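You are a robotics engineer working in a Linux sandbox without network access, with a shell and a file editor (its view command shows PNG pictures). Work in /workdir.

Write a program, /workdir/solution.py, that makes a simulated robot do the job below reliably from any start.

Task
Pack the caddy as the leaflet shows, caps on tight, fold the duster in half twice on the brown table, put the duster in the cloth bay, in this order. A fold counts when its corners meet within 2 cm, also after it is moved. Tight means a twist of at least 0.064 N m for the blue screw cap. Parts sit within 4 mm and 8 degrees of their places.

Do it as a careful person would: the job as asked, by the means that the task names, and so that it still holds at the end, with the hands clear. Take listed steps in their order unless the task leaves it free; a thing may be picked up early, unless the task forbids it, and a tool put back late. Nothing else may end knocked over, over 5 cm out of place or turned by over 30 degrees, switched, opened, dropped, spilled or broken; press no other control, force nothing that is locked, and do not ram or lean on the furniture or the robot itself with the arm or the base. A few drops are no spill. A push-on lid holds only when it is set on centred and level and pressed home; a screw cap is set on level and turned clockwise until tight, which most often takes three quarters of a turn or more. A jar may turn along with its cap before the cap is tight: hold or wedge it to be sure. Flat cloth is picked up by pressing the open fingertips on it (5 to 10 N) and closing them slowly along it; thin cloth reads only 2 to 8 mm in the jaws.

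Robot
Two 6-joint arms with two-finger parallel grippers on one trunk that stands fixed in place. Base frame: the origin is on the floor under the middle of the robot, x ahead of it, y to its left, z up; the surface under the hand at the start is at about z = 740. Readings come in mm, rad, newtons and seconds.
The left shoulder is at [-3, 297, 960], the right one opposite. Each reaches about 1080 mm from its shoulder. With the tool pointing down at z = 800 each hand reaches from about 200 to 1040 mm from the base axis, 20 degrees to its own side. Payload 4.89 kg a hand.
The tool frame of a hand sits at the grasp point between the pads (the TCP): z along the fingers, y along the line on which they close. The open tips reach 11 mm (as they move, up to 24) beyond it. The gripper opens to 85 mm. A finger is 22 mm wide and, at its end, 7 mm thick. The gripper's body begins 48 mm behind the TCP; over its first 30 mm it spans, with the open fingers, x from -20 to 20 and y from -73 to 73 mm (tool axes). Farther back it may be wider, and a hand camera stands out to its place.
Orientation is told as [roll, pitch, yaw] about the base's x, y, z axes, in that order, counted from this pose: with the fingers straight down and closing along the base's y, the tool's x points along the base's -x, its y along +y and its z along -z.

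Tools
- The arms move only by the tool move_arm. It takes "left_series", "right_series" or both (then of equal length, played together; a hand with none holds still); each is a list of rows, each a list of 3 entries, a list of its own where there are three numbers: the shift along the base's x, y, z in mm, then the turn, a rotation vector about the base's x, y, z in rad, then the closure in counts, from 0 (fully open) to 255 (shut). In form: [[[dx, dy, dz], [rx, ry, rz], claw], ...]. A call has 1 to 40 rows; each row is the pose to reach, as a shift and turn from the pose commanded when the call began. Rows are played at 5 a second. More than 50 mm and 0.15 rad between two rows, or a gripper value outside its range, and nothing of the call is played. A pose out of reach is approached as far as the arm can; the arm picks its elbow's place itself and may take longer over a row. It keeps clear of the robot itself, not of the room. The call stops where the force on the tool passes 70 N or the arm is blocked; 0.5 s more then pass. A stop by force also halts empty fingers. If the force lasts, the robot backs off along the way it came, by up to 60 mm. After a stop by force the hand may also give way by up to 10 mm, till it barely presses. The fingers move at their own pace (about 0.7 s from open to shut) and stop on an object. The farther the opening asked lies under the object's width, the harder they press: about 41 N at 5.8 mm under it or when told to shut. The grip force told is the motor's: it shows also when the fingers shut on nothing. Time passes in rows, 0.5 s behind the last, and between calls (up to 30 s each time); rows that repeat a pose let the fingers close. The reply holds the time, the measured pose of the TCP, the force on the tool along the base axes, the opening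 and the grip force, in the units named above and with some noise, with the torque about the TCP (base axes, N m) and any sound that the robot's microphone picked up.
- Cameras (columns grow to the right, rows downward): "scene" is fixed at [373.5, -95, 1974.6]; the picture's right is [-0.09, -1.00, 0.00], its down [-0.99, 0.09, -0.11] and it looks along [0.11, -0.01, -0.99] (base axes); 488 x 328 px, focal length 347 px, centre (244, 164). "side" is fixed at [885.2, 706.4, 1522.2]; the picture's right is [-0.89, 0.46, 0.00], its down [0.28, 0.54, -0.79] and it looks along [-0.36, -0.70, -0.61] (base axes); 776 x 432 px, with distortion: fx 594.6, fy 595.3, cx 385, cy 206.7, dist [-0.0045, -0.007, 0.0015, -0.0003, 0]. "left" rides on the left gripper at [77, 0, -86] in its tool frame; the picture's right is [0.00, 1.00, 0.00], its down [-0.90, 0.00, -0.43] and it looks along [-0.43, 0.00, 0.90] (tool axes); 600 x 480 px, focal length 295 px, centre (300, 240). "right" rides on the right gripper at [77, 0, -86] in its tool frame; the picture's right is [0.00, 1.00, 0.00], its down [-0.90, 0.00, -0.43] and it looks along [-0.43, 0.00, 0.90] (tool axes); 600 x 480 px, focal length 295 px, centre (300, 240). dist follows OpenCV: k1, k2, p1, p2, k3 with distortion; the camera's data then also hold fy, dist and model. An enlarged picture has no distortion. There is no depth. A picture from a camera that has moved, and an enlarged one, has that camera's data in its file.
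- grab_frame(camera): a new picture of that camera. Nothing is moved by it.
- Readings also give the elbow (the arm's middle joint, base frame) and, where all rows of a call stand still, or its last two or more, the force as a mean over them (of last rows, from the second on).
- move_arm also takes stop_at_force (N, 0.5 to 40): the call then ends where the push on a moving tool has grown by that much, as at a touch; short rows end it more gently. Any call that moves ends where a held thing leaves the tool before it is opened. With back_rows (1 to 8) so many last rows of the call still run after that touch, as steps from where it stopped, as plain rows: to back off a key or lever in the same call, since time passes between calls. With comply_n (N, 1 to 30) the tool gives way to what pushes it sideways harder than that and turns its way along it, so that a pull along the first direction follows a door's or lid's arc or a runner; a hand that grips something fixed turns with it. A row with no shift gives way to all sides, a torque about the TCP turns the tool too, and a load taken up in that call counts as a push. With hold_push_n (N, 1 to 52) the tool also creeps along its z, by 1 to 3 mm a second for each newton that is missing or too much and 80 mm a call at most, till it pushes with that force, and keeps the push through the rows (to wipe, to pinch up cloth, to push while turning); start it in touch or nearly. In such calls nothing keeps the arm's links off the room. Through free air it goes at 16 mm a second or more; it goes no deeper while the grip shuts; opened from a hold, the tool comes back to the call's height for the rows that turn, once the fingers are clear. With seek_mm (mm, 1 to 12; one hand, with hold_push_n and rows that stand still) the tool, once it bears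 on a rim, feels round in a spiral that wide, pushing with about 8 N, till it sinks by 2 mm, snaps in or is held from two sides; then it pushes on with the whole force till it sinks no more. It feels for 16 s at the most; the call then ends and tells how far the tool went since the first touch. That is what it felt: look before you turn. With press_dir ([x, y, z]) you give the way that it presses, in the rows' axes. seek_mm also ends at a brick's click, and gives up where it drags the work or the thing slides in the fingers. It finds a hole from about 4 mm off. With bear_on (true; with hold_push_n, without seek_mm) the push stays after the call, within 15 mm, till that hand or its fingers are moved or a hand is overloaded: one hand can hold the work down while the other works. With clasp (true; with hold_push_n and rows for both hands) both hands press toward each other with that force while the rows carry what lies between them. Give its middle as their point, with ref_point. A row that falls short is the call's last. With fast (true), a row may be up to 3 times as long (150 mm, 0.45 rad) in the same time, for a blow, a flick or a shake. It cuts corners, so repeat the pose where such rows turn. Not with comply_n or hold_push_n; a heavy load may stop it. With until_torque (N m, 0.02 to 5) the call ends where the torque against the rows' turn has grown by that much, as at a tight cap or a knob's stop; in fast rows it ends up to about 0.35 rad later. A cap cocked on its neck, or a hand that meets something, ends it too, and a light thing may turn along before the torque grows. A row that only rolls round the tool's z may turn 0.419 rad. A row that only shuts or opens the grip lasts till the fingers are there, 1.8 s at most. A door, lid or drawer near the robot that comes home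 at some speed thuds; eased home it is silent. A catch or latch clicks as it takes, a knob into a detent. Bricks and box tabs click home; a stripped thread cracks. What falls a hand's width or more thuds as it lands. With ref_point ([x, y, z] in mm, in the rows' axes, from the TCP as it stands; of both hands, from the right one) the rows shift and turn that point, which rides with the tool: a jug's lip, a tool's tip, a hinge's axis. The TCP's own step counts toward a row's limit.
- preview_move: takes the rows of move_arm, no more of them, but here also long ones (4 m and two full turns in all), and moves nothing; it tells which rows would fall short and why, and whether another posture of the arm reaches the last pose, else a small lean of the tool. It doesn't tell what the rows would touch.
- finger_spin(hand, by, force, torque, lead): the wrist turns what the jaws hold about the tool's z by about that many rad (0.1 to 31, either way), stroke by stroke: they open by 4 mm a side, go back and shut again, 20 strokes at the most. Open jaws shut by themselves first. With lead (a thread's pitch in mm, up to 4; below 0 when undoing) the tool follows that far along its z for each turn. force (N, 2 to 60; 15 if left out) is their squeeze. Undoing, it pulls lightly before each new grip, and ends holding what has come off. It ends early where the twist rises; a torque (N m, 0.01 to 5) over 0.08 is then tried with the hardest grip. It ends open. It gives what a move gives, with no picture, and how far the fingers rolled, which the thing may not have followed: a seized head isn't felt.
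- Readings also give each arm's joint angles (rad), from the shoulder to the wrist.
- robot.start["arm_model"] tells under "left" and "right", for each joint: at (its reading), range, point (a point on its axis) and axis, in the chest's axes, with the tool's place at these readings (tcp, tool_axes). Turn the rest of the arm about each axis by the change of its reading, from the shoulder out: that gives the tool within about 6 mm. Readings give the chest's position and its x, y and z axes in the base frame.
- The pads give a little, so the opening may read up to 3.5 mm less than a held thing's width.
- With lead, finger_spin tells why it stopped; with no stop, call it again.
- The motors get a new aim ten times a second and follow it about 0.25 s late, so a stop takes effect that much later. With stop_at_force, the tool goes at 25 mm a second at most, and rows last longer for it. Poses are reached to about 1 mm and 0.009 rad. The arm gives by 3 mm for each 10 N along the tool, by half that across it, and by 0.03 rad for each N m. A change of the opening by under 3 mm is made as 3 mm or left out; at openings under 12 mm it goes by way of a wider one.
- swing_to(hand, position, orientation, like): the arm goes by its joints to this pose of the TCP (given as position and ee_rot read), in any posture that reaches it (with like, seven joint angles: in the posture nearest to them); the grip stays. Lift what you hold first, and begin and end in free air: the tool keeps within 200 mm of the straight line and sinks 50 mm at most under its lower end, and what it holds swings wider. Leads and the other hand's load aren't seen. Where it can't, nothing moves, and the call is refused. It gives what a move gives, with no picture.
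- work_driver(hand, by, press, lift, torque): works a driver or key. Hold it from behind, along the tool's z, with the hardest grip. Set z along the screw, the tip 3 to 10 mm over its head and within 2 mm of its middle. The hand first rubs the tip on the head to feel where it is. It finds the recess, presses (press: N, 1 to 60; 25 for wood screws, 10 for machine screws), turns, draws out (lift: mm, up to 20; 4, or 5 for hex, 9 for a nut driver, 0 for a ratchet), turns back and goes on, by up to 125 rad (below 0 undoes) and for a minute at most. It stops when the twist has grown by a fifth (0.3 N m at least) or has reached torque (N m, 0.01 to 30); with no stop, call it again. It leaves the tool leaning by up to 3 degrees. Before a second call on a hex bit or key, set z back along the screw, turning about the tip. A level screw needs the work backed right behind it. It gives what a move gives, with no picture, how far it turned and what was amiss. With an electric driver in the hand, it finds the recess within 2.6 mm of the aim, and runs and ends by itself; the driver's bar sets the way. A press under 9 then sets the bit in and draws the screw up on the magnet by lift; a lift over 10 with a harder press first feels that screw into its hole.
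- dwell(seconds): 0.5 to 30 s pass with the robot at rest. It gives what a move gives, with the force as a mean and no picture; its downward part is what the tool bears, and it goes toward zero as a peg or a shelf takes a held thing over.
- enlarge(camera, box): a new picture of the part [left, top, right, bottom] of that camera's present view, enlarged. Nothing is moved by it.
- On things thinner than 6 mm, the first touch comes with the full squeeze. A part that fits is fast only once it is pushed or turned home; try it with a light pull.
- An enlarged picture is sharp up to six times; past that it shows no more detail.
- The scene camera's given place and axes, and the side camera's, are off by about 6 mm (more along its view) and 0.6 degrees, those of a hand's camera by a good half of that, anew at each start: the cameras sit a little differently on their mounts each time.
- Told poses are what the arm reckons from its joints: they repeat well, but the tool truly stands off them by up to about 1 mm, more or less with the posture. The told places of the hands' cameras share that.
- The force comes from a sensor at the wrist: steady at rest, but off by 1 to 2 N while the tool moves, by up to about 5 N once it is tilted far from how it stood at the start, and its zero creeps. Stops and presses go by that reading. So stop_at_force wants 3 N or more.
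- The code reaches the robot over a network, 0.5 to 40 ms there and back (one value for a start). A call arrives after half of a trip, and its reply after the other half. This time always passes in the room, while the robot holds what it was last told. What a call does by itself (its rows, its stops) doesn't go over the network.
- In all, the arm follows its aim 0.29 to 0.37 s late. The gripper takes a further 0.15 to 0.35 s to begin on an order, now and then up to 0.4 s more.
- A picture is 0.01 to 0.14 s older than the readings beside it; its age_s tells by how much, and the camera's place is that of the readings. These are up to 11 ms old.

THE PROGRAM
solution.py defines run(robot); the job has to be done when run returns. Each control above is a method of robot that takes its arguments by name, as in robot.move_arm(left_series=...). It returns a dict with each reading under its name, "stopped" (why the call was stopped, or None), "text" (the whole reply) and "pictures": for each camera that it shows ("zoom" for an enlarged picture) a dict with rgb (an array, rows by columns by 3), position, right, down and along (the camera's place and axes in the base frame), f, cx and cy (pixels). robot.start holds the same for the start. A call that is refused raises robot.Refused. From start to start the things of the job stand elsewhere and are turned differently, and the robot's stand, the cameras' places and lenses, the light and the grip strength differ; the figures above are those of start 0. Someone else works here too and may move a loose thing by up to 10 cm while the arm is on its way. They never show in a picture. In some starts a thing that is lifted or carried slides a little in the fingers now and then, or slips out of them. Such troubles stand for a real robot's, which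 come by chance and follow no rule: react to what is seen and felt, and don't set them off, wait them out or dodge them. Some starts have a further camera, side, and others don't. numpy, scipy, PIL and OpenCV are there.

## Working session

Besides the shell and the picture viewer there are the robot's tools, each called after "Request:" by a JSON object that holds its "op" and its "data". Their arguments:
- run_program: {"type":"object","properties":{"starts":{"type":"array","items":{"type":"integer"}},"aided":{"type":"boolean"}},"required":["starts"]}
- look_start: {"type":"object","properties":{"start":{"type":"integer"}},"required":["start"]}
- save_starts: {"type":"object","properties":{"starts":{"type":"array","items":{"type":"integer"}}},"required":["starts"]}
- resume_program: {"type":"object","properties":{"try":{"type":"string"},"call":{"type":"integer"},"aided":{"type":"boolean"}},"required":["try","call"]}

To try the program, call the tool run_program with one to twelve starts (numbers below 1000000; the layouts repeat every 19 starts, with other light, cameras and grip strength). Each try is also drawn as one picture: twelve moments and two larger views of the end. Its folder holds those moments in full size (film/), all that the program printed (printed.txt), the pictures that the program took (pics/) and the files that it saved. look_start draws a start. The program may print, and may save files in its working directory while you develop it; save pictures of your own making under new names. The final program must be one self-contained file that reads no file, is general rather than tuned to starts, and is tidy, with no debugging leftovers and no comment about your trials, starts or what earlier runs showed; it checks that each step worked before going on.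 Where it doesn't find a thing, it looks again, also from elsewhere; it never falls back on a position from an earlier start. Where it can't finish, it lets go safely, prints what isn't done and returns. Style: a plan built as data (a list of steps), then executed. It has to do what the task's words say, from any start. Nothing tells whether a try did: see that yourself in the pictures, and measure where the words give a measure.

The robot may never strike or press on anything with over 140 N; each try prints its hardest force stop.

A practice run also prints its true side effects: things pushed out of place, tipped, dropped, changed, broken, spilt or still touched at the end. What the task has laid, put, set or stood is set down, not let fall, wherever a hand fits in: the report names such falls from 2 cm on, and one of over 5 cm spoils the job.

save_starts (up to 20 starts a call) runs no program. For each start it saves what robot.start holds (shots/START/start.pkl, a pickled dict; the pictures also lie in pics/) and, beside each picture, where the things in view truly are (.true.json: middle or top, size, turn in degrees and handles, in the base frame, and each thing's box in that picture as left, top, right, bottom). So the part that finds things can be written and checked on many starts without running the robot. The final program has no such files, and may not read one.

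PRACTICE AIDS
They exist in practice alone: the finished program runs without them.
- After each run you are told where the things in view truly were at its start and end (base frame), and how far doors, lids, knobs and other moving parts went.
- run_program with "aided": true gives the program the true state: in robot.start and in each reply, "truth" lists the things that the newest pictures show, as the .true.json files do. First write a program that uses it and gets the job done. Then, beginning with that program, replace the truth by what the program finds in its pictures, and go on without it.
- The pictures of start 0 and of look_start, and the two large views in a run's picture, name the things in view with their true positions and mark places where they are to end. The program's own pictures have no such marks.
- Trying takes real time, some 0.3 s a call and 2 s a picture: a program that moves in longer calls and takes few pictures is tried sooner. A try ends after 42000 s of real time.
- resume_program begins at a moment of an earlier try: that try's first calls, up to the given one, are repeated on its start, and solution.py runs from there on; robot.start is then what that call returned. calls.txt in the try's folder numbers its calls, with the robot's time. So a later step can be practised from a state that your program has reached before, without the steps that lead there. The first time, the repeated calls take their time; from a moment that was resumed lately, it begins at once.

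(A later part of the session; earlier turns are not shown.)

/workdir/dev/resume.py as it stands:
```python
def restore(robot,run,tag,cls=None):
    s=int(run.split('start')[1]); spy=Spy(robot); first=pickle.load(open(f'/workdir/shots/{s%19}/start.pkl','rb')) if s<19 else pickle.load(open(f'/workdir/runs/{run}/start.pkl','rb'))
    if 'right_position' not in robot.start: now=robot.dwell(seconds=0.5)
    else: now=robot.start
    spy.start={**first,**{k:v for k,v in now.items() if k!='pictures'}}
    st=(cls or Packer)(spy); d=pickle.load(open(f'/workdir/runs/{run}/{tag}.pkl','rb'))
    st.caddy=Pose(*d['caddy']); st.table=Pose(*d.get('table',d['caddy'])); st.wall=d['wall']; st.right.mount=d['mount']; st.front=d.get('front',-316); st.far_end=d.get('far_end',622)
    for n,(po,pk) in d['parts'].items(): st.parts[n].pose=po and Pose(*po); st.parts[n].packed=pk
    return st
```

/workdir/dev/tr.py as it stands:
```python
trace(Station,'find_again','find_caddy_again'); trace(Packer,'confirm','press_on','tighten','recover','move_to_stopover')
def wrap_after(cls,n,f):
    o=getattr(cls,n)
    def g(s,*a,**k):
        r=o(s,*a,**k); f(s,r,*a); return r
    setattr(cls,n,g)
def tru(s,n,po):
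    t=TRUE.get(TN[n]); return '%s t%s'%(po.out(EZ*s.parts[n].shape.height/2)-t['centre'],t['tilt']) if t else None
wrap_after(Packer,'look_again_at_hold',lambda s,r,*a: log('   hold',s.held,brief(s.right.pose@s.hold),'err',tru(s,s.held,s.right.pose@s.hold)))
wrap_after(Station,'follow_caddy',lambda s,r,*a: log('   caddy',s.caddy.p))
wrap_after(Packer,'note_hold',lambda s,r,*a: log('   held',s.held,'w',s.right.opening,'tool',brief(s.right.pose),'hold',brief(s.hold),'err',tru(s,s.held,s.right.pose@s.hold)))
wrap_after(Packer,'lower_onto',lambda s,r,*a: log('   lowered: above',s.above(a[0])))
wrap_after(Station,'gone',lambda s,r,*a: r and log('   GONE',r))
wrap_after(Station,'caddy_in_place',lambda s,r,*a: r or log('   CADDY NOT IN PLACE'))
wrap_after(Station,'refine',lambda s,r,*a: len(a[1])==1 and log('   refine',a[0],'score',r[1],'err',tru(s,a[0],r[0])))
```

```bash
cd /workdir && ls && wc -l src/*.py dev/*.py && cat mk.sh && cat src/10_base.py src/20_shapes.py
```

```text
dev
mk.sh
pics
runs
shots
solution.py
src
start0
tools
view
   124 src/10_base.py
   193 src/20_shapes.py
   253 src/30_vision.py
   180 src/40_motion.py
   311 src/50_station.py
   442 src/60_packing.py
   444 src/70_duster.py
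    50 src/90_plan.py
    61 dev/cl.py
     6 dev/cloth.py
    24 dev/colstat.py
     8 dev/d0.py
    13 dev/d0b.py
    28 dev/d1.py
    30 dev/d2.py
    31 dev/d3.py
    12 dev/d4.py
    17 dev/d5.py
    16 dev/d6.py
    26 dev/d7.py
    39 dev/d8.py
    24 dev/d9.py
    10 dev/e1.py
    26 dev/e2.py
    28 dev/e3.py
     5 dev/e4.py
    13 dev/e5.py
    20 dev/e6.py
    39 dev/f2.py
    45 dev/f3.py
     8 dev/f4.py
    15 dev/f5.py
    19 dev/f6.py
    61 dev/full.py
    18 dev/g1.py
    11 dev/g2.py
     5 dev/g3.py
    16 dev/g4.py
    19 dev/g5.py
    64 dev/geo.py
    80 dev/h1.py
    54 dev/h2.py
    43 dev/h3.py
    59 dev/h4.py
    24 dev/h5.py
    21 dev/h6.py
    15 dev/h7.py
    19 dev/holdset.py
    69 dev/hooks.py
    82 dev/hx.py
    32 dev/lib.py
    42 dev/mini.py
    19 dev/o1.py
    17 dev/o2.py
     9 dev/o3.py
   176 dev/old70.py
   285 dev/old70b.py
   314 dev/old70c.py
   356 dev/old70d.py
    13 dev/p1.py
    14 dev/p2.py
    24 dev/pin.py
     8 dev/pk.py
    17 dev/prof.py
     7 dev/prof2.py
    47 dev/prof3.py
    19 dev/prof4.py
     9 dev/resume.py
    15 dev/t1.py
    18 dev/t10.py
     8 dev/t11.py
    13 dev/t2.py
     9 dev/t3.py
    10 dev/t4.py
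    14 dev/t5.py
    30 dev/t6.py
    22 dev/t7.py
     4 dev/t8.py
     5 dev/t9.py
    15 dev/tr.py
    11 dev/trd.py
    21 dev/two.py
     3 dev/v.py
    10 dev/v2.py
     8 dev/v3.py
     7 dev/v4.py
    17 dev/v5.py
    10 dev/vv.py
  4878 total
#!/bin/bash
# dev build: mk.sh <entry>
cd /workdir; cat src/[1-9]*.py dev/hooks.py dev/tr.py dev/resume.py dev/$1.py > solution.py; mkdir -p /tmp/ld; cd /tmp/ld; python -c "import runpy; runpy.run_path('/workdir/solution.py')['run']; print('loads')"
"""Pack the cleaning caddy as its leaflet shows, fold the duster twice and lay it in the cloth bay.

Lengths are in mm, forces in N, angles in rad unless a name says otherwise. The job is the list PLAN
at the end of this file; run() works through it, and every step checks its own result.
"""
import itertools
import math
from dataclasses import dataclass, field

import cv2
import numpy as np
from scipy.optimize import least_squares
from scipy.spatial.transform import Rotation

EX, EY, EZ = np.eye(3)
DOWN = np.diag([-1.0, 1.0, -1.0])  # tool axes with the fingers down, closing along y
TABLE_Z = 740.0                    # nominal height of the table; the survey measures it


class Failed(Exception):
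    """A step did not work out."""


# ------------------------------------------------------------------------------------ geometry

def unit(v):
    v = np.asarray(v, float)
    return v / np.maximum(np.linalg.norm(v, axis=-1, keepdims=True), 1e-12)


def second(pair):
    return pair[1]


def norm(v):
    return float(np.linalg.norm(v))


def turn(rotvec):
    return Rotation.from_rotvec(rotvec).as_matrix()


def rotvec(matrix):
    return Rotation.from_matrix(matrix).as_rotvec()


def swing(a, b):
    """The shortest rotation that takes direction a to direction b."""
    axis = np.cross(a, b)
    return turn(unit(axis) * math.atan2(norm(axis), np.dot(a, b)))


def degrees_between(a, b):
    return math.degrees(math.atan2(norm(np.cross(a, b)), np.dot(a, b)))


def tool_axes(yaw_deg, lean_deg=0.0, tilt_deg=0.0):
    """Tool pointing down, tilted toward y, leaned toward -x, then turned about the vertical."""
    return Rotation.from_euler("xyz", (tilt_deg, lean_deg, yaw_deg), degrees=True).as_matrix() @ DOWN


def frame_along(axis):
    """Axes with z along the given direction and a level y."""
    y = unit(np.cross(EZ, axis)) if abs(axis[2]) < 0.5 else swing(EZ, axis)[:, 1]
    return np.c_[np.cross(y, axis), y, axis]


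def heading(angle_deg):
    return np.array([math.cos(math.radians(angle_deg)), math.sin(math.radians(angle_deg)), 0.0])


@dataclass
class Pose:
    p: np.ndarray
    R: np.ndarray = field(default_factory=lambda: np.eye(3))

    def __matmul__(self, other):
        return Pose(self.p + self.R @ other.p, self.R @ other.R)

    @property
    def axis(self):
        return self.R[:, 2]

    def inverse(self):
        return Pose(-self.R.T @ self.p, self.R.T)

    def out(self, points):
        return np.asarray(points, float) @ self.R.T + self.p

    def into(self, points):
        return (np.asarray(points, float) - self.p) @ self.R

    def shifted(self, by):
        return Pose(self.p + by, self.R)

    def raised(self, by):
        return self.shifted(EZ * by)

    def turned(self, matrix, pivot):
        return Pose(pivot + matrix @ (self.p - pivot), matrix @ self.R)


def box_distance(points, low, high):
    """Signed distance of points from an axis-parallel box."""
    q = np.maximum(np.subtract(low, points), np.subtract(points, high))
    return np.linalg.norm(np.maximum(q, 0), axis=-1) + np.minimum(q.max(axis=-1), 0)


def circle(centre, radius, count):
    """Points and tangents of a level circle."""
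    a = np.linspace(0, 2 * math.pi, count, endpoint=False)
    c, s, zero = np.cos(a), np.sin(a), np.zeros(count)
    return np.c_[c, s, zero] * radius + centre, np.c_[-s, c, zero]


def line(a, b, count):
    """Points and tangents of a straight edge, short of its ends."""
    a, b = np.array(a, float), np.array(b, float)
    return a + (np.arange(count)[:, None] + 0.5) / count * (b - a), np.tile(unit(b - a), (count, 1))


def stack(curves):
    return np.vstack([c[0] for c in curves]), np.vstack([c[1] for c in curves])


# -------------------------------------------------------------------------------------- shapes

class Lathe:
    """A round part. Its outline lists (height, radius, colour of the band that begins there, sharp edge)."""

    def __init__(self, *outline):
        rows = [(0.0, 0.0, outline[0][2], False), *outline, (outline[-1][0], 0.0, None, False)]
        self.z, self.r = (np.array([row[i] for row in rows], float) for i in (0, 1))
        self.colours, self.sharp = [row[2] for row in rows[:-1]], [row[3] for row in rows]
        self.dz, self.dr = np.diff(self.z), np.diff(self.r)
        self.height, self.radius = self.z[-1], self.r.max()
        self.skin = self._skin()
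        heights = np.linspace(0, self.height, int(self.height / 8) + 2)
        self.rings = np.vstack([circle(EZ * z, self.radius_at(np.clip(z, 0.1, self.height - 0.1)), 10)[0] for z in heights])

    def _skin(self):
        """Points spread over the coloured surface, with their normals, areas and colours."""
        points, normals, areas, colours = [], [], [], []
        for i, colour in enumerate(self.colours):
            length = math.hypot(self.dz[i], self.dr[i])
            if colour is None or length < 2.5:
                continue
            rings = max(1, round(length / 11))
            for t in (np.arange(rings) + 0.5) / rings:
                radius = self.r[i] + t * self.dr[i]
                count = max(6, round(radius * 0.7))
                ring, _ = circle(np.zeros(3), 1.0, count)
                points.append(ring * max(radius - 3, radius / 2) + EZ * (self.z[i] + t * self.dz[i]))
                normals.append((ring * self.dz[i] - EZ * self.dr[i]) / length)
                areas += [radius * length / rings / count] * count
                colours += [colour] * count
        return np.vstack(points), np.vstack(normals), np.array(areas), np.array(colours)

    def radius_at(self, z):
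        return np.interp(z, self.z + np.arange(len(self.z)) * 1e-6, self.r, left=-1.0, right=-1.0)

    def distance(self, points):
        """Signed distance of points (in the part's frame) from its surface."""
        rho, z = np.hypot(points[..., 0], points[..., 1]), points[..., 2]
        result = np.maximum(rho - self.radius, np.maximum(-z, z - self.height))
        near = result < 60
        rho, z, nearest = rho[near], z[near], np.inf
        for z0, r0, dz, dr in zip(self.z, self.r, self.dz, self.dr):
            t = np.clip(((z - z0) * dz + (rho - r0) * dr) / (dz * dz + dr * dr), 0, 1)
            nearest = np.minimum(nearest, np.hypot(z - z0 - t * dz, rho - r0 - t * dr))
        result[near] = np.where(rho < self.radius_at(z), -nearest, nearest)
        return result

    def hides(self, points, eye, margin):
        """Which points lie behind the part (grown by margin) as seen from eye."""
        ray = eye - points
        closest = ((EZ * self.height / 2 - points) * unit(ray)).sum(axis=1)
        span = math.hypot(self.height / 2, self.radius) + 2
        start, end = np.maximum(closest - span, 1.0), np.maximum(closest + span, 1.0)
        steps = start[:, None] + (end - start)[:, None] * np.linspace(0, 1, 48) ** 1.3
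        probe = points[:, None] + unit(ray)[:, None] * steps[..., None]
        radius = self.radius_at(probe[..., 2])
        return ((radius > 0) & (np.hypot(probe[..., 0], probe[..., 1]) < radius + margin)).any(axis=1)

    def contour(self, eye):
        """Points and tangents of the edges that show from eye."""
        rho, azimuth = max(math.hypot(eye[0], eye[1]), 1e-6), math.atan2(eye[1], eye[0])
        curves = []
        for i in np.flatnonzero(self.dz > 2):
            cosine = (self.r[i] + self.dr[i] / self.dz[i] * (eye[2] - self.z[i])) / rho
            for sign in (-1, 1) if abs(cosine) < 1 else ():
                a = azimuth + sign * math.acos(cosine)
                ends = [(self.r[j] * math.cos(a), self.r[j] * math.sin(a), self.z[j]) for j in (i, i + 1)]
                curves.append(line(*ends, max(2, int(self.dz[i] / 2))))
        for i in range(1, len(self.z) - 1):
            points, tangents = circle(EZ * self.z[i], self.r[i], int(np.clip(self.r[i] * 3, 20, 64)))
            outward = points[:, :2] @ eye[:2] / self.r[i] - self.r[i]
            below, above = (self.dz[j] * outward - self.dr[j] * (eye[2] - self.z[i]) > 0 for j in (i - 1, i))
            keep = (below | above) if self.sharp[i] else (below ^ above)
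            curves.append((points[keep], tangents[keep]))
        points, tangents = stack(curves)
        keep = ~self.hides(points, eye, -0.4)
        return points[keep], tangents[keep]


class Squeezed:
    """A round part that the jaws have pressed to a share of its width along its y."""

    def __init__(self, shape, share):
        self.shape, self.scale = shape, np.array([1.0, share, 1.0])

    def contour(self, eye):
        points, tangents = self.shape.contour(eye / self.scale)
        return points * self.scale, tangents * self.scale


class Caddy:
    """The caddy in its own frame: origin on the table under its middle, y toward the cloth bay."""
    HALF_X, HALF_Y, DIVIDE_Y = 105.0, 180.0, -26.0
    BAY_Z, DECK_Z, RIM_Z, SOCKET_Z = 6.0, 24.0, 34.0, 52.0
    WALL = 4.0
    BAY = np.array([0.0, 77.0, BAY_Z])
    #         name: (x, y, radius, height of the mouth, height of the floor)
    SEATS = {
        "far right": (68.0, -140.0, 16.6, DECK_Z, 6.0),
        "middle right": (0.0, -140.0, 25.6, DECK_Z, 6.0),
        "middle left": (0.0, -68.0, 19.6, DECK_Z, 6.0),
        "near right": (-68.0, -140.0, 23.1, DECK_Z, 6.0),
        "near left": (-68.0, -68.0, 19.6, DECK_Z, 6.0),
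        "right socket": (70.0, -92.0, 7.5, SOCKET_Z, 6.0),
        "left socket": (70.0, -48.0, 7.5, SOCKET_Z, 6.0),
    }
    SOCKET_RADIUS = 11.5
    BARE_DECK = np.array([-34.0, -46.0, DECK_Z])  # a spot between the pockets
    TOP = np.array([(x, y, 24.0) for x in np.linspace(-97, 97, 11) for y in np.linspace(-172, 172, 17)])

    def contour(self, eye):
        x, y, d = self.HALF_X, self.HALF_Y, self.DIVIDE_Y
        curves = [circle(np.array([sx, sy, mouth]), r, int(2 * r + 12)) for sx, sy, r, mouth, _ in self.SEATS.values()]
        curves.append(line((-x, -y, self.DECK_Z), (x, -y, self.DECK_Z), 36))
        curves += [line((s, -y, self.DECK_Z), (s, d - 12, self.DECK_Z), 24) for s in (-x, x)]
        points, tangents = stack(curves)
        keep = ~self.hides(points + EZ, eye, 0.5) | (points[:, 2] > self.RIM_Z)
        return points[keep], tangents[keep]

    def hides(self, points, eye, margin):
        ray = unit(eye - points)
        probe = points[:, None] + ray[:, None] * np.arange(1.0, 70.0, 2.0)[:, None]
        return (self.distance(probe) < margin).any(axis=1)

    def floor(self, points):
        """Height of what lies under points: the table, the deck or the floor of the bay."""
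        inside = (np.abs(points[..., 0]) < self.HALF_X) & (np.abs(points[..., 1]) < self.HALF_Y)
        return inside * np.where(points[..., 1] < self.DIVIDE_Y, self.DECK_Z, self.BAY_Z)

    def distance(self, points):
        x, y, d, t = self.HALF_X, self.HALF_Y, self.DIVIDE_Y, self.WALL
        boxes = [((-x, -y, 0), (x, d, self.DECK_Z)), ((-x, d, 0), (x, y, self.BAY_Z)),
                 ((-x, d, 0), (x, d + t, self.RIM_Z)), ((-x, y - t, 0), (x, y, self.RIM_Z)),
                 ((-x, d, 0), (t - x, y, self.RIM_Z)), ((x - t, d, 0), (x, y, self.RIM_Z))]
        nearest = np.min([box_distance(points, *box) for box in boxes], axis=0)
        for sx, sy, _, mouth, _ in self.SEATS.values():
            if mouth > self.DECK_Z:
                side = np.hypot(points[..., 0] - sx, points[..., 1] - sy) - self.SOCKET_RADIUS
                nearest = np.minimum(nearest, np.maximum(side, points[..., 2] - mouth))
        return nearest


CADDY = Caddy()


@dataclass
class Part:
    """A loose part: its shape, how it is gripped, and where it is now (pose of its foot, if known)."""
    shape: Lathe
    grip_at: float        # height on the part at which the pads bear
    toe: float            # the fingers stay this far above its foot
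    squeeze: float        # the jaws are told to close this far under its width
    give: float = 2.0     # the opening may read this far under its width
    stands: bool = True   # how it waits on the table: standing or lying
    pose: Pose = None
    packed: bool = False  # it stands in the caddy, or sits on something that does

    @property
    def width(self):
        return 2 * float(self.shape.radius_at(self.grip_at))


def make_parts():
    """The parts in the order in which they are searched for: tall ones first, as they hide others."""
    def brush(handle, bristles, spread):
        return Lathe((0, 5.8, handle, 0), (1.7, 7, handle, 0), (92, 7, "grey", 1), (114, 7, bristles, 1),
                     (140, spread, None, 0))

    can = Lathe((0, 20.5, "red", 0), (2.5, 22.5, "red", 0), (82, 22.5, None, 1), (84, 21.5, "grey", 0),
                (84, 19.6, "grey", 0), (88, 19.2, "grey", 1), (94, 12.8, "grey", 0), (98, 5, None, 0), (106, 5, "grey", 1))
    blower = Lathe((0, 18.3, "orange", 0), (1, 19, "orange", 0), (20, 19, "orange", 0), (33, 24.8, "orange", 0),
                   (45.5, 27, "orange", 0), (58, 25, "orange", 0), (70, 17, "orange", 0), (78.5, 6.5, None, 0),
                   (78.5, 4.5, None, 1), (112, 1.8, None, 0))
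    tube = Lathe((0, 15.3, "green", 0), (0.7, 16, "green", 0), (66, 16, None, 1), (66, 13.8, "green", 0),
                 (74, 13.8, None, 1), (74, 12, None, 0), (77, 12, "grey", 0))
    jar = Lathe((0, 23.7, "amber", 0), (1.3, 25, "amber", 0), (36.5, 25.1, None, 1), (48, 25, "slate", 1))
    bottle = Lathe((0, 18, "pale", 0), (1, 19, "pale", 0), (60, 19, "grey", 1), (64, 18.7, "grey", 0), (71, 14.7, "grey", 0),
                   (75.5, 7.3, "grey", 0), (82, 7.3, "grey", 0), (85, 3, None, 0), (89.5, 3, None, 0))
    return {
        "spray can": Part(can, 64, 30, 8),
        "dust blower": Part(blower, 46, 26, 12, give=13),
        "swab tube": Part(tube, 48, 26, 8),
        "polish jar": Part(jar, 37, 22, 8),
        "dropper bottle": Part(bottle, 46, 26, 8, give=5),
        "red cap": Part(Lathe((0, 22, "red", 0), (28.5, 22, "red", 0), (31, 21, "red", 1)), 18, 4, 8, give=6),
        "green cap": Part(Lathe((0, 17, "green", 0), (14, 17, "green", 0), (16, 16.2, "green", 1)), 10, 2.5, 8),
        "blue brush": Part(brush("blue", None, 10.5), 68, 52, 8, stands=False),
        "black brush": Part(brush("black", "black", 7.7), 68, 52, 8, stands=False),
        "blue cap": Part(Lathe((0, 12.2, "blue", 0), (17.5, 12.3, "blue", 0), (21, 11, "blue", 1)), 12, 3, 8),
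    }
```

```bash
cd /workdir && cat src/40_motion.py src/50_station.py
```

```text
# -------------------------------------------------------------------------------------- motion

UPPER_ARM, FOREARM, WRIST_SIDE, WRIST_LINK, TOOL_LENGTH = 425.0, 392.0, 134.0, 100.0, 242.0
ROLL_LIMIT = 2.95
COLUMN_ROOM, BEAM_ROOM = 156.0, 135.0  # the wrist keeps this far from its arm's base and from the beam that bears it
BEAM = ((-60.0, -600.0, 600.0), (120.0, 600.0, 797.0))
FINEST_SCALE = 4.0  # pixels to the mm in an enlarged picture
CAMERA_ON_HAND = Pose(np.array([77.0, 0.0, -86.0]), np.array([[0, -0.903, -0.43], [1, 0, 0], [0, -0.43, 0.903]]))


def finger_points(opening):
    """Points on the corners and outer faces of the two fingers, in the tool frame."""
    h, t = opening / 2, finger_reach(opening)
    half = [(x, h + thickness, t - back) for x in (-11, 0, 11)
            for back, thickness in ((0, 0), (0, 7), (6, 12), (15, 13.5), (25, 13.5), (36, 13.5))]
    return np.array(half + [(x, -y, z) for x, y, z in half], float)


def gripper_balls(opening):
    """Balls (x, y, z, radius) that cover the hand behind its fingers, in the tool frame."""
    h, t = opening / 2, finger_reach(opening)
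    knuckle, driver = np.array([h + 17, t - 48]), np.array([52 + 0.13 * opening, -78])
    links = [(*(knuckle + s * (driver - knuckle)), 9.5) for s in (0, 0.33, 0.66, 1)]
    links += [(h + 7, t - 46, 9.0), (h / 2 + 10, t / 2 - 58, 9.0)]
    balls = [(x, side * y, z, r) for y, z, r in links for x in (-10, 10) for side in (-1, 1)]
    balls += [(x, y, -60, 12) for x in (-9, 9) for y in (-14, 0, 14)] + [(0, y, -90, 30) for y in (-12, 12)]
    balls += [(0, 0, z, 40) for z in range(-125, -280, -30)]
    balls += [(80, 0, -99, 18), (55, 0, -110, 9), (-42, 0, -92, 18), (-42, 0, -106, 18)]
    return np.array(balls, float)


def smooth(t):
    return t * t * (3 - 2 * t)


class Hand:
    """One arm with its gripper and camera."""

    def __init__(self, robot, name):
        self.robot, self.name = robot, name
        self.inward = 1.0 if name == "right" else -1.0
        self.base = np.add(robot.start["arm_model"][name]["point"][0], robot.start["chest position"])
        self.mount = np.zeros(6)
        self.read(robot.start)
        self.claw = self.counts(self.opening)

    def read(self, reply):
        def get(key):
            return reply[f"{self.name}_{key}"]
        self.pose = Pose(np.array(get("position"), float), Rotation.from_euler("xyz", get("ee_rot")).as_matrix() @ DOWN)
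        self.force, self.torque = np.array(get("force"), float), np.array(get("wrist_torque"), float)
        self.opening, self.reply = float(get("opening")), reply
        return reply

    @staticmethod
    def counts(opening):
        return int(np.clip(round(np.interp(opening, (0, 4.3, 25.2, 85.2), (255, 240, 180, 0))), 0, 255))

    def posture(self, p, R):
        """For tool poses: balls that cover the arm, the wrist's roll, and whether the pose is in easy reach."""
        z = R[..., :, 2]
        wrist = p - TOOL_LENGTH * z
        d = wrist - self.base
        across = np.maximum(np.hypot(d[..., 0], d[..., 1]), WRIST_SIDE + 1)
        pan = np.arctan2(d[..., 1], d[..., 0]) - self.inward * np.arcsin(WRIST_SIDE / across)
        ahead = np.stack([np.cos(pan), np.sin(pan), 0 * pan], axis=-1)
        left = np.cross(EZ, ahead)
        link = unit(np.cross(z, left))
        corner = wrist - WRIST_LINK * link
        forearm_end = corner - (WRIST_SIDE - 7) * self.inward * left
        r, h = ((forearm_end - self.base) * ahead).sum(axis=-1), forearm_end[..., 2] - self.base[2]
        span = np.maximum(np.hypot(r, h), 1.0)
        bend = np.arccos(np.clip((UPPER_ARM ** 2 + span ** 2 - FOREARM ** 2) / (2 * UPPER_ARM * span), -1, 1))
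        rise = (np.arctan2(h, r) + bend)[..., None]
        elbow = self.base + UPPER_ARM * (np.cos(rise) * ahead + np.sin(rise) * EZ)
        outer = forearm_end - 22 * self.inward * left
        centres = [a + s * (b - a) for a, b in ((wrist, corner), (corner, outer), (forearm_end, elbow))
                   for s in (0.25, 0.5, 0.75, 1.0)]
        x = R[..., :, 0]
        roll = np.arctan2((np.cross(x, link) * z).sum(axis=-1), -(x * link).sum(axis=-1))
        easy = (span < UPPER_ARM + FOREARM - 12) & (span > 138) & (r > 90) & (np.abs((z * left).sum(axis=-1)) < 0.9)
        close = np.stack(centres[:8] + [p - back * z for back in (120, 180, TOOL_LENGTH)], axis=-2)
        easy &= box_distance(close, self.base - 160 * EZ, self.base + 10 * EZ).min(axis=-1) > COLUMN_ROOM
        easy &= box_distance(close, *BEAM).min(axis=-1) > BEAM_ROOM
        return np.stack(centres, axis=-2), roll, easy & (np.abs(roll) < ROLL_LIMIT)

    def path(self, start, goal, step=35.0, turn_step=0.11):
        """Poses from start to goal: a straight line, turning the way round that the wrist allows."""
        q = Rotation.from_matrix(goal.R @ start.R.T).as_quat()
        spin = (2 * math.atan2(q[2], q[3]) + math.pi) % (2 * math.pi) - math.pi
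        lean = rotvec(turn(-spin * EZ) @ goal.R @ start.R.T)
        for total in (spin, spin - math.copysign(2 * math.pi, spin)):
            count = max(norm(goal.p - start.p) / step, math.hypot(total, norm(lean)) / turn_step)
            count = max(1, math.ceil(1.5 * count))
            poses = [Pose(start.p + s * (goal.p - start.p), turn(s * total * EZ) @ turn(s * lean) @ start.R)
                     for s in smooth(np.arange(1, count + 1) / count)]
            roll = self.posture(np.array([start.p] + [x.p for x in poses]), np.array([start.R] + [x.R for x in poses]))[1]
            if np.abs(np.diff(roll)).max() < math.pi:
                break
        return poses

    def rows(self, poses):
        return [[(x.p - self.pose.p).tolist(), rotvec(x.R @ self.pose.R.T).tolist(), self.claw] for x in poses]

    def play(self, rows, **options):
        return self.read(self.robot.move_arm(**{self.name + "_series": rows}, **options))

    def follow(self, poses, **options):
        """Pass through the poses, in as few calls as possible. Gives the reason of a stop, or None."""
        while poses:
            count = 0
            while count < min(len(poses), 40) and norm(rotvec(poses[count].R @ self.pose.R.T)) < 2.9:
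                count += 1
            first = self.path(self.pose, poses[0], 45.0, 0.14)[:-1] if self.far_from(poses[0]) else []
            batch = (first + poses[:count])[:40]
            poses = poses[max(len(batch) - len(first), 0):]
            stopped = self.play(self.rows(batch), **options)["stopped"]
            if stopped:
                return stopped
        return None

    def far_from(self, pose):
        return norm(pose.p - self.pose.p) > 48 or norm(rotvec(pose.R @ self.pose.R.T)) > 0.145

    def go(self, *goals, opening=None, rest=0, step=35.0, **options):
        """Move through the goals and stay there for some rows. Gives the reason of a stop, or None."""
        if opening is not None:
            self.claw = self.counts(opening)
        poses = []
        for start, goal in zip((self.pose,) + goals, goals):
            poses += self.path(start, goal, step)
        stopped = self.follow(poses + [goals[-1]] * rest, **options)
        if not stopped and (norm(goals[-1].p - self.pose.p) > 12 or self.far_from(goals[-1])):
            return "the pose was out of reach"
        return stopped

    def creep(self, shift, step, force):
        """Move straight by shift at an even pace until a touch. Tells whether there was one."""
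        count = max(1, math.ceil(norm(shift) / step))
        return bool(self.follow([self.pose.shifted(shift * i / count) for i in range(1, count + 1)], stop_at_force=force))

    def stay(self, rows, **options):
        return self.play([[[0, 0, 0], [0, 0, 0], self.claw]] * rows, **options)

    def push(self, force, rows=5, **options):
        """Press straight down with a force. Gives the reply."""
        return self.stay(rows, hold_push_n=force, press_dir=[0, 0, -1], **options)

    def ease(self):
        """Take off a push, so that the tool stays where it is when the jaws open."""
        if self.force[2] > 3:
            self.push(1, 4)

    def set_opening(self, opening, rows=4):
        self.claw = self.counts(opening)
        self.stay(rows)

    def view_from(self, pose):
        """The camera as it would be with the open hand at a pose."""
        return Camera(self.robot.start["pictures"][self.name], pose @ CAMERA_ON_HAND, self.mount, pose, 85.0)

    def look(self):
        picture = self.robot.grab_frame(camera=self.name)["pictures"][self.name]
        return View(picture, self.mount, self.pose, self.opening)

    def look_at(self, points, margin):
        """An enlarged picture of these points with a margin (mm) round them."""
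        local = (self.pose @ CAMERA_ON_HAND).into(points)
        lens = self.robot.start["pictures"][self.name]
        height, width = lens["rgb"].shape[:2]
        depth = np.maximum(local[:, 2:], 20.0)
        pixels = (lens["cx"], lens["cy"]) + lens["f"] * local[:, :2] / depth
        low, high = (pixels - lens["f"] * margin / depth).min(axis=0), (pixels + lens["f"] * margin / depth).max(axis=0)
        least = max(1 / 6, lens["f"] / depth.mean() / FINEST_SCALE)
        half = np.array([width, height]) / 2 * min(max(((high - low) / (width, height)).max(), least), 1)
        middle = np.clip((low + high) / 2, half, (width, height) - half)
        box = [int(round(v)) for v in (*(middle - half), *(middle + half))]
        return View(self.robot.enlarge(camera=self.name, box=box)["pictures"]["zoom"], self.mount, self.pose, self.opening)


# ------------------------------------------------------------------------- what is where, and room

WALL_GAP = 8.0          # between the table's right edge and the wall
LEAFLET_SLOPE = 0.35    # the leaflet stands behind the caddy and leans back by this much
LEAFLET_HEIGHT = 270.0
REST_HEIGHT = 19.0      # axis of a brush on the brush rest
REST_MIDDLE = 55.0      # from a brush's end to the middle between the rest's two cradles
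ARM_RADIUS = 50.0
SURE, LIKELY = 0.5, 0.3 # scores of a part that is found
ROOMY = 10.0            # clearance beyond this is worth nothing more
#                    point looked at (caddy frame), distance, yaw, lean
CALIBRATION_VIEWS = [((0, -60, 24), 290, 0, 0), ((0, -60, 24), 240, -150, 10), ((0, -100, 24), 230, -90, -25),
                     ((0, -60, 24), 220, 0, -20), ((0, -100, 24), 230, 90, 30), ((-60, 100, 24), 350, 0, 0)]
SURVEY_VIEWS = [((-150, -70, 0), 380, 0, 5), ((-150, 190, 0), 380, 0, 5), ((-150, -60, 0), 360, -90, -10),
                ((-40, -60, 0), 400, 0, 10), ((-100, 330, 0), 420, 0, 0), ((-200, 60, 0), 330, 60, 15)]
CADDY_VIEWS = [((0, -20, 24), 400, 0, 10), ((0, 40, 24), 400, 60, 15)]


class Station:
    """Both hands, and what is known of the table and the things on it."""

    def __init__(self, robot):
        self.robot = robot
        self.left, self.right = Hand(robot, "left"), Hand(robot, "right")
        self.parts = make_parts()
        self.caddy = None
        self.table = None               # a frame on the table, where the caddy first stood
        self.wall = -CADDY.HALF_Y - 60  # the wall's y in that frame, until it is measured
        self.front, self.far_end = -CADDY.HALF_X - 230, 600.0  # the table's front and left edges, likewise
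        self.back = CADDY.HALF_X + 4    # the leaflet's foot is at least this far back

    @property
    def table_z(self):
        return self.table.p[2]

    def things(self, but=()):
        return [(p.shape, p.pose) for name, p in self.parts.items() if p.pose is not None and name not in but]

    def screens(self, pose, *but):
        """The things that may hide something at a pose."""
        return [(s, p) for s, p in self.things(but) + [(CADDY, self.caddy)] if norm((p.p - pose.p)[:2]) < 260]

    def on_table(self, points, margin):
        u, v, _ = np.moveaxis(self.table.into(points), -1, 0)
        return (u > self.front + margin) & (v > self.wall + WALL_GAP + margin) & (v < self.far_end - margin)

    def room_distance(self, points):
        """Distance of points from the wall and from the space that the leaflet may take."""
        u, v, h = np.moveaxis(self.table.into(points), -1, 0)
        face = (self.back + LEAFLET_SLOPE * np.minimum(h, LEAFLET_HEIGHT) - u) * 0.94
        return np.minimum(v - self.wall, np.maximum(face, np.maximum(h - LEAFLET_HEIGHT, v - 350)))

    def distance(self, points, but=()):
        nearest = np.minimum(self.room_distance(points), CADDY.distance(self.caddy.into(points)))
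        for shape, pose in self.things(but):
            nearest = np.minimum(nearest, shape.distance(pose.into(points)))
        return nearest

    def clearance(self, hand, poses, opening, but=(), load=None):
        """Free room round the hand, its arm and its load (points in the tool frame) at each pose."""
        p, R = np.array([x.p for x in poses]), np.array([x.R for x in poses])

        def placed(points):
            return p[:, None] + np.einsum("nij,kj->nki", R, points)

        fingers = finger_points(opening) if load is None else np.vstack([finger_points(opening), load])
        balls = gripper_balls(opening)
        centres = placed(balls[:, :3])
        body = np.minimum(self.distance(centres, but), centres[..., 2] - self.table_z) - balls[:, 3]
        arm, _, easy = hand.posture(p, R)
        arm = np.minimum(self.distance(arm, but), arm[..., 2] - self.table_z - 80) - ARM_RADIUS
        tips = self.distance(placed(fingers), but) + 2
        return np.where(easy, np.minimum(np.minimum(tips.min(axis=1), body.min(axis=1)), arm.min(axis=1)), -99.0)

    def route(self, hand, goal, opening, but=(), load=None, least_rise=0.0):
        """Corners of a way to goal: up, across at the least height that is free, and down."""
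        start, away = hand.pose, self.table.R[:, 1]
        ends = min(self.clearance(hand, [start, goal], opening, but, load).min(), 14.0)
        low, high = sorted((start.p[2], goal.p[2]))
        levels = [(high + least_rise + rise, rise) for rise in (0, 25, 50, 80, 120, 160)]
        levels += [(z, 400 + high - z) for z in np.arange(high - 50, max(low + least_rise, self.table_z + 170), -50)]
        best, best_room = None, -np.inf
        for (z, _), aside in sorted(itertools.product(levels, (0, 50, 110, 180)), key=lambda way: way[0][1] + way[1]):
            up, over = (x.raised(z - x.p[2]) for x in (start, goal))
            corners = [up, up.shifted(away * aside), over.shifted(away * aside), over, goal]
            across = [x for a, b in zip(corners[:3], corners[1:4]) for x in hand.path(a, b, 20.0)]
            room = self.clearance(hand, across, opening, but, load)
            from_end = np.min([[norm(x.p - e.p) + 150 * norm(rotvec(x.R @ e.R.T)) for x in across] for e in (up, over)], axis=0)
            room = (room - np.minimum(14.0, ends - 1 + from_end / 10)).min()
            if room > best_room:
                best, best_room = corners, room
            if room >= 0:
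                break
        if best_room < -9:
            raise Failed("no free way for the hand")
        return [b for a, b in zip([start] + best, best) if norm(a.p - b.p) + 100 * norm(a.R - b.R) > 0.5] or [goal]

    def travel(self, goal, opening=None, hand=None, rest=2):
        """Take an empty hand to a pose."""
        hand = hand or self.right
        stopped = hand.go(*self.route(hand, goal, max(hand.opening, opening or 0)), opening=opening, rest=rest, step=45)
        if stopped:
            raise Failed(f"the {hand.name} hand did not get there: {stopped}")

    def viewpoint(self, target, distance, yaw, lean):
        """A pose of the right hand, clear of the room, whose camera has the target above the fingers."""
        R = self.table.R @ tool_axes(yaw, lean)
        eye = target - distance * R @ CAMERA_ON_HAND.R @ unit([0, -0.17, 1])
        pose = Pose(eye - R @ CAMERA_ON_HAND.p, R)
        pose = pose.raised(max(0.0, self.table_z + 175 - pose.p[2]))
        shifts = sorted(itertools.product((0, -40, -80, -130, 50), range(0, 150, 20), (0, 30, 60)), key=norm)
        poses = [pose.shifted(self.table.R @ s) for s in shifts]
        room = self.clearance(self.right, poses, 85.0)
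        return poses[int(np.argmax(np.minimum(room, 15)))]

    def look_from(self, target, distance, yaw, lean):
        self.travel(self.viewpoint(self.table.out(target), distance, yaw, lean), opening=85)
        return self.right.look()

    # ---- the caddy and the table

    def spot_caddy(self, pictures):
        """The caddy's rough pose from the first picture that shows all of it."""
        for picture in pictures:
            view = View(picture)
            count, labels, stats, _ = cv2.connectedComponentsWithStats(view.mask("teal").astype(np.uint8))
            for label in 1 + np.argsort(-stats[1:, cv2.CC_STAT_AREA])[:3]:
                mask = cv2.morphologyEx((labels == label).astype(np.uint8), cv2.MORPH_OPEN, np.ones((3, 3), np.uint8))
                pixels = np.argwhere(mask)[:, ::-1] + 0.5
                if len(pixels) < 200:
                    continue
                middle, size, angle = cv2.minAreaRect(view.on_level(pixels, TABLE_Z + 20)[:, :2].astype(np.float32))
                if abs(max(size) - 2 * CADDY.HALF_Y - 8) < 30 and abs(min(size) - 2 * CADDY.HALF_X - 8) < 35:
                    yaw = (angle + (90 if size[0] > size[1] else 0) + 90) % 180 - 90
                    return Pose(np.array([*middle, TABLE_Z]), turn(EZ * math.radians(yaw)))
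        return None

    def park_left(self):
        hand = self.left
        high = max(hand.pose.p[2], TABLE_Z + 330)
        hand.go(hand.pose.raised(high - hand.pose.p[2]), Pose(np.array([420.0, 520.0, high]), DOWN), opening=85, step=45)

    def find_caddy(self):
        pictures = self.robot.start["pictures"]
        self.caddy = self.spot_caddy([pictures[c] for c in ("scene", "right", "side", "left") if c in pictures])
        self.park_left()
        for x, y in ((400, -380), (520, -300), (420, -150)):
            if self.caddy is None:
                self.right.go(Pose(np.array([x, y, TABLE_Z + 380]), DOWN), rest=2)
                self.caddy = self.spot_caddy([self.robot.grab_frame(camera=c)["pictures"][c] for c in ("right", "scene")])
        if self.caddy is None:
            raise Failed("the caddy was not found")
        self.table = self.caddy

    def calibrate_camera(self):
        """Measure the caddy's pose and the right camera's true mount, from several sides and one touch."""
        hand, sightings, span = self.right, [], 28
        deck = [(x, y, CADDY.DECK_Z) for x in (-CADDY.HALF_X, CADDY.HALF_X) for y in (-CADDY.HALF_Y, CADDY.DIVIDE_Y)]
        for target, *where in CALIBRATION_VIEWS:
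            self.travel(self.viewpoint(self.caddy.out(target), *where), opening=85, rest=4)
            view = hand.look_at(self.caddy.out(deck), span)
            middle = self.caddy.out(np.mean(deck, axis=0))
            pose, _ = fit([view], CADDY, self.caddy, [slide(EX, span), slide(EY, span), tip(EZ, span / 7)], pivot=middle)
            pose, quality = fit([view], CADDY, pose, [slide(EX, 3), slide(EY, 3), slide(EZ, 6), tip(EZ, 0, 2),
                                                     tip(EX, 0, 1), tip(EY, 0, 1)], pivot=middle)
            if quality > 0.45:
                sightings.append((view, *edge_matches(view, CADDY, pose)))
                hand.mount, self.caddy, _ = calibrate(sightings, self.caddy)
                self.table, span = self.caddy, 14
        if len(sightings) < 3:
            raise Failed("the caddy could not be measured")
        spot = self.caddy @ Pose(CADDY.BARE_DECK + EZ * (finger_reach(0) + 7), DOWN)
        self.travel(spot.raised(40), opening=0, rest=0)
        hand.go(spot, step=20)
        touched = hand.creep(-14 * EZ, 1.0, 3.5)
        deck_z = hand.pose.p[2] - finger_reach(0) if touched else None
        hand.go(spot.raised(60))
        hand.mount, self.caddy, misfit = calibrate(sightings, self.caddy, deck_z)
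        self.table = self.caddy
        if misfit > 1.0:
            raise Failed("the views of the caddy disagree")

    def follow_caddy(self, pose):
        """Take a new pose of the caddy, and of what stands in it."""
        for part in self.parts.values():
            if part.packed:
                part.pose = pose @ self.caddy.inverse() @ part.pose
        self.caddy = pose

    def caddy_in_place(self, view, others):
        """Whether the caddy's floor shows in a picture where it should."""
        points = self.caddy.out(CADDY.TOP)
        seen = view.sees(points, others)
        return seen.sum() < 10 or view.shows("teal", points[seen]).mean() > 0.8

    def find_caddy_again(self):
        """Measure the caddy anew from above, after it has been moved."""
        for where in CADDY_VIEWS:
            self.travel(self.viewpoint(self.table.out(where[0]), *where[1:]))
            view, best = self.right.look(), (self.caddy, 0.0)
            shifts = np.array([(x, y, 0.0) for x in range(-130, 131, 6) for y in range(-130, 131, 6)])
            for angle in (0, -8, 8, -16, 16):
                start = Pose(self.caddy.p, turn(EZ * math.radians(angle)) @ self.caddy.R)
                cover = view.shows("teal", start.out(CADDY.TOP) + shifts[:, None]).mean(axis=1)
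                freedoms = [slide(EX, 14), slide(EY, 14), tip(EZ, 5)]
                best = max(best, fit([view], CADDY, start.shifted(shifts[np.argmax(cover)]), freedoms), key=second)
            if best[1] > 0.45:
                return self.follow_caddy(best[0])
        raise Failed("the caddy was not found")

    def table_edge(self, views, us, vs, axis):
        """Where the brown ends in a grid of places, along us (axis 0) or vs (axis 1)."""
        points = self.table.out(np.stack(np.broadcast_arrays(us[:, None], vs, 0.0), axis=-1))
        votes = sum((view.sees(points) & ~view.shows("yellow", points)) * (view.shows("brown", points) - 0.3) for view in views)
        return (us, vs)[axis][np.argmax(np.cumsum(votes.sum(axis=1 - axis)))]

    def measure_table(self, views):
        """Find the table's front edge and its right edge, behind which the wall stands."""
        self.front = self.table_edge(views, np.arange(-CADDY.HALF_X - 30, -420, -1.0), np.arange(-200.0, 300, 10), 0)
        across = np.arange(-CADDY.HALF_Y - 30, -380, -1.0)
        self.wall = self.table_edge(views, np.arange(self.front + 20, 100, 8), across, 1) - WALL_GAP

    # ---- the parts

    def postures(self, part, standing):
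        """The ways a part can rest: (axes, offset of its foot from the spot on the floor under its middle)."""
        if standing:
            return [(np.eye(3), np.zeros(3))]
        shape = part.shape
        heights = [shape.radius] if part.stands else [REST_HEIGHT, part.width / 2 + 1]
        return [(frame_along(heading(a)), EZ * h - heading(a) * shape.height / 2) for a in range(0, 360, 10) for h in heights]

    def refine(self, name, views, pose, span):
        """Fit a resting part near a pose. Gives the pose and a score from its edges and colours."""
        shape, others = self.parts[name].shape, self.screens(pose, name)
        freedoms = [slide(EX, span), slide(EY, span)] + ([] if pose.axis[2] > 0.7 else [tip(EZ, min(span, 6))])
        pose, quality = fit(views, shape, pose, freedoms, others, pivot=pose.out(EZ * shape.height / 2))
        colour, shown = colour_match(views, shape, pose.p[None], pose.R, others)
        return pose, float(quality * colour[0] * min(1.0, shown[0] / 0.5))

    def search(self, name, views, standing):
        """Look for a part all over the table. Gives the likeliest pose, or None, and its score."""
        part = self.parts[name]
        shape, others = part.shape, self.things([name])
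        for view in views if "slate" in shape.colours else ():  # wall, floor and gripper are as dark as the part
            points = view.on_level(view.pixels(), self.table_z)
            view.mask("slate")[~(self.on_table(points, 5) & view.sees(points))] = False
        spots = np.stack(np.broadcast_arrays(np.arange(self.front + 8, CADDY.HALF_X + 10, 4)[:, None],
                                             np.arange(self.wall + 22, self.far_end, 4), 0.0), axis=-1).reshape(-1, 3)
        spots = self.table.out(spots)
        spots[:, 2] += CADDY.floor(self.caddy.into(spots))
        postures = self.postures(part, standing)
        middles = spots + postures[0][1] + postures[0][0][:, 2] * shape.height / 2
        girth = 0.6 * float(shape.radius_at(shape.height / 2))
        likely = np.any([view.sees(middles) & view.shows(c, middles) for view in views for c in set(shape.skin[3])], axis=0)
        for other, pose in others:
            likely &= other.distance(pose.into(middles)) > girth
        spots = spots[likely]
        if not len(spots):
            return None, 0.0
        scores = np.array([colour_match(views, shape, spots + offset, R)[0] for R, offset in postures])
        core = np.linspace(girth, shape.height - girth, 7)[:, None] * EZ
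        for row, (R, offset) in zip(scores, postures):
            row *= CADDY.distance(self.caddy.into((spots + offset)[:, None] + core @ R.T)).min(axis=1) > girth - 0.5
        heights = np.array([offset[2] for _, offset in postures])
        best = None, 0.0
        for _ in range(12):
            i, j = np.unravel_index(np.argmax(scores), scores.shape)
            if scores[i, j] < max(0.4, best[1]):
                break
            scores[np.ix_(heights == heights[i], np.linalg.norm(spots - spots[j], axis=1) < 14)] = 0
            best = max(best, self.refine(name, views, Pose(spots[j] + postures[i][1], postures[i][0]), 7), key=second)
        return best

    def survey(self):
        """Find the caddy, the wall and all the parts."""
        self.find_caddy()
        self.calibrate_camera()
        views = [self.look_from(*where) for where in SURVEY_VIEWS[:3]]
        self.measure_table(views)
        for name, part in self.parts.items():
            pose, score = self.search(name, views, part.stands)
            part.pose = pose if score > SURE else None
        for name, part in self.parts.items():
            if part.pose is None:
                self.find_again(name)

    def find_again(self, name):
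        """Look for a part from one place after another, also for one that has fallen over."""
        part, views, best = self.parts[name], [], (None, 0.0)
        part.pose = None
        for where in SURVEY_VIEWS:
            views = views[-2:] + [self.look_from(*where)]
            if len(views) > 1:
                best = max(best, *(self.search(name, views, standing) for standing in {part.stands, False}), key=second)
            if best[1] > SURE:
                break
        if best[1] < LIKELY:
            raise Failed(f"the {name} was not found")
        part.pose = best[0]

    def gone(self, view):
        """The loose parts that should show in a picture where they were, and don't."""
        names = []
        for name, part in self.parts.items():
            if part.pose is not None and not part.packed:
                colour, shown = colour_match([view], part.shape, part.pose.p[None], part.pose.R, self.things([name]), spill=0)
                if shown[0] > 0.6 and colour[0] < 0.35:
                    names.append(name)
        return names
```

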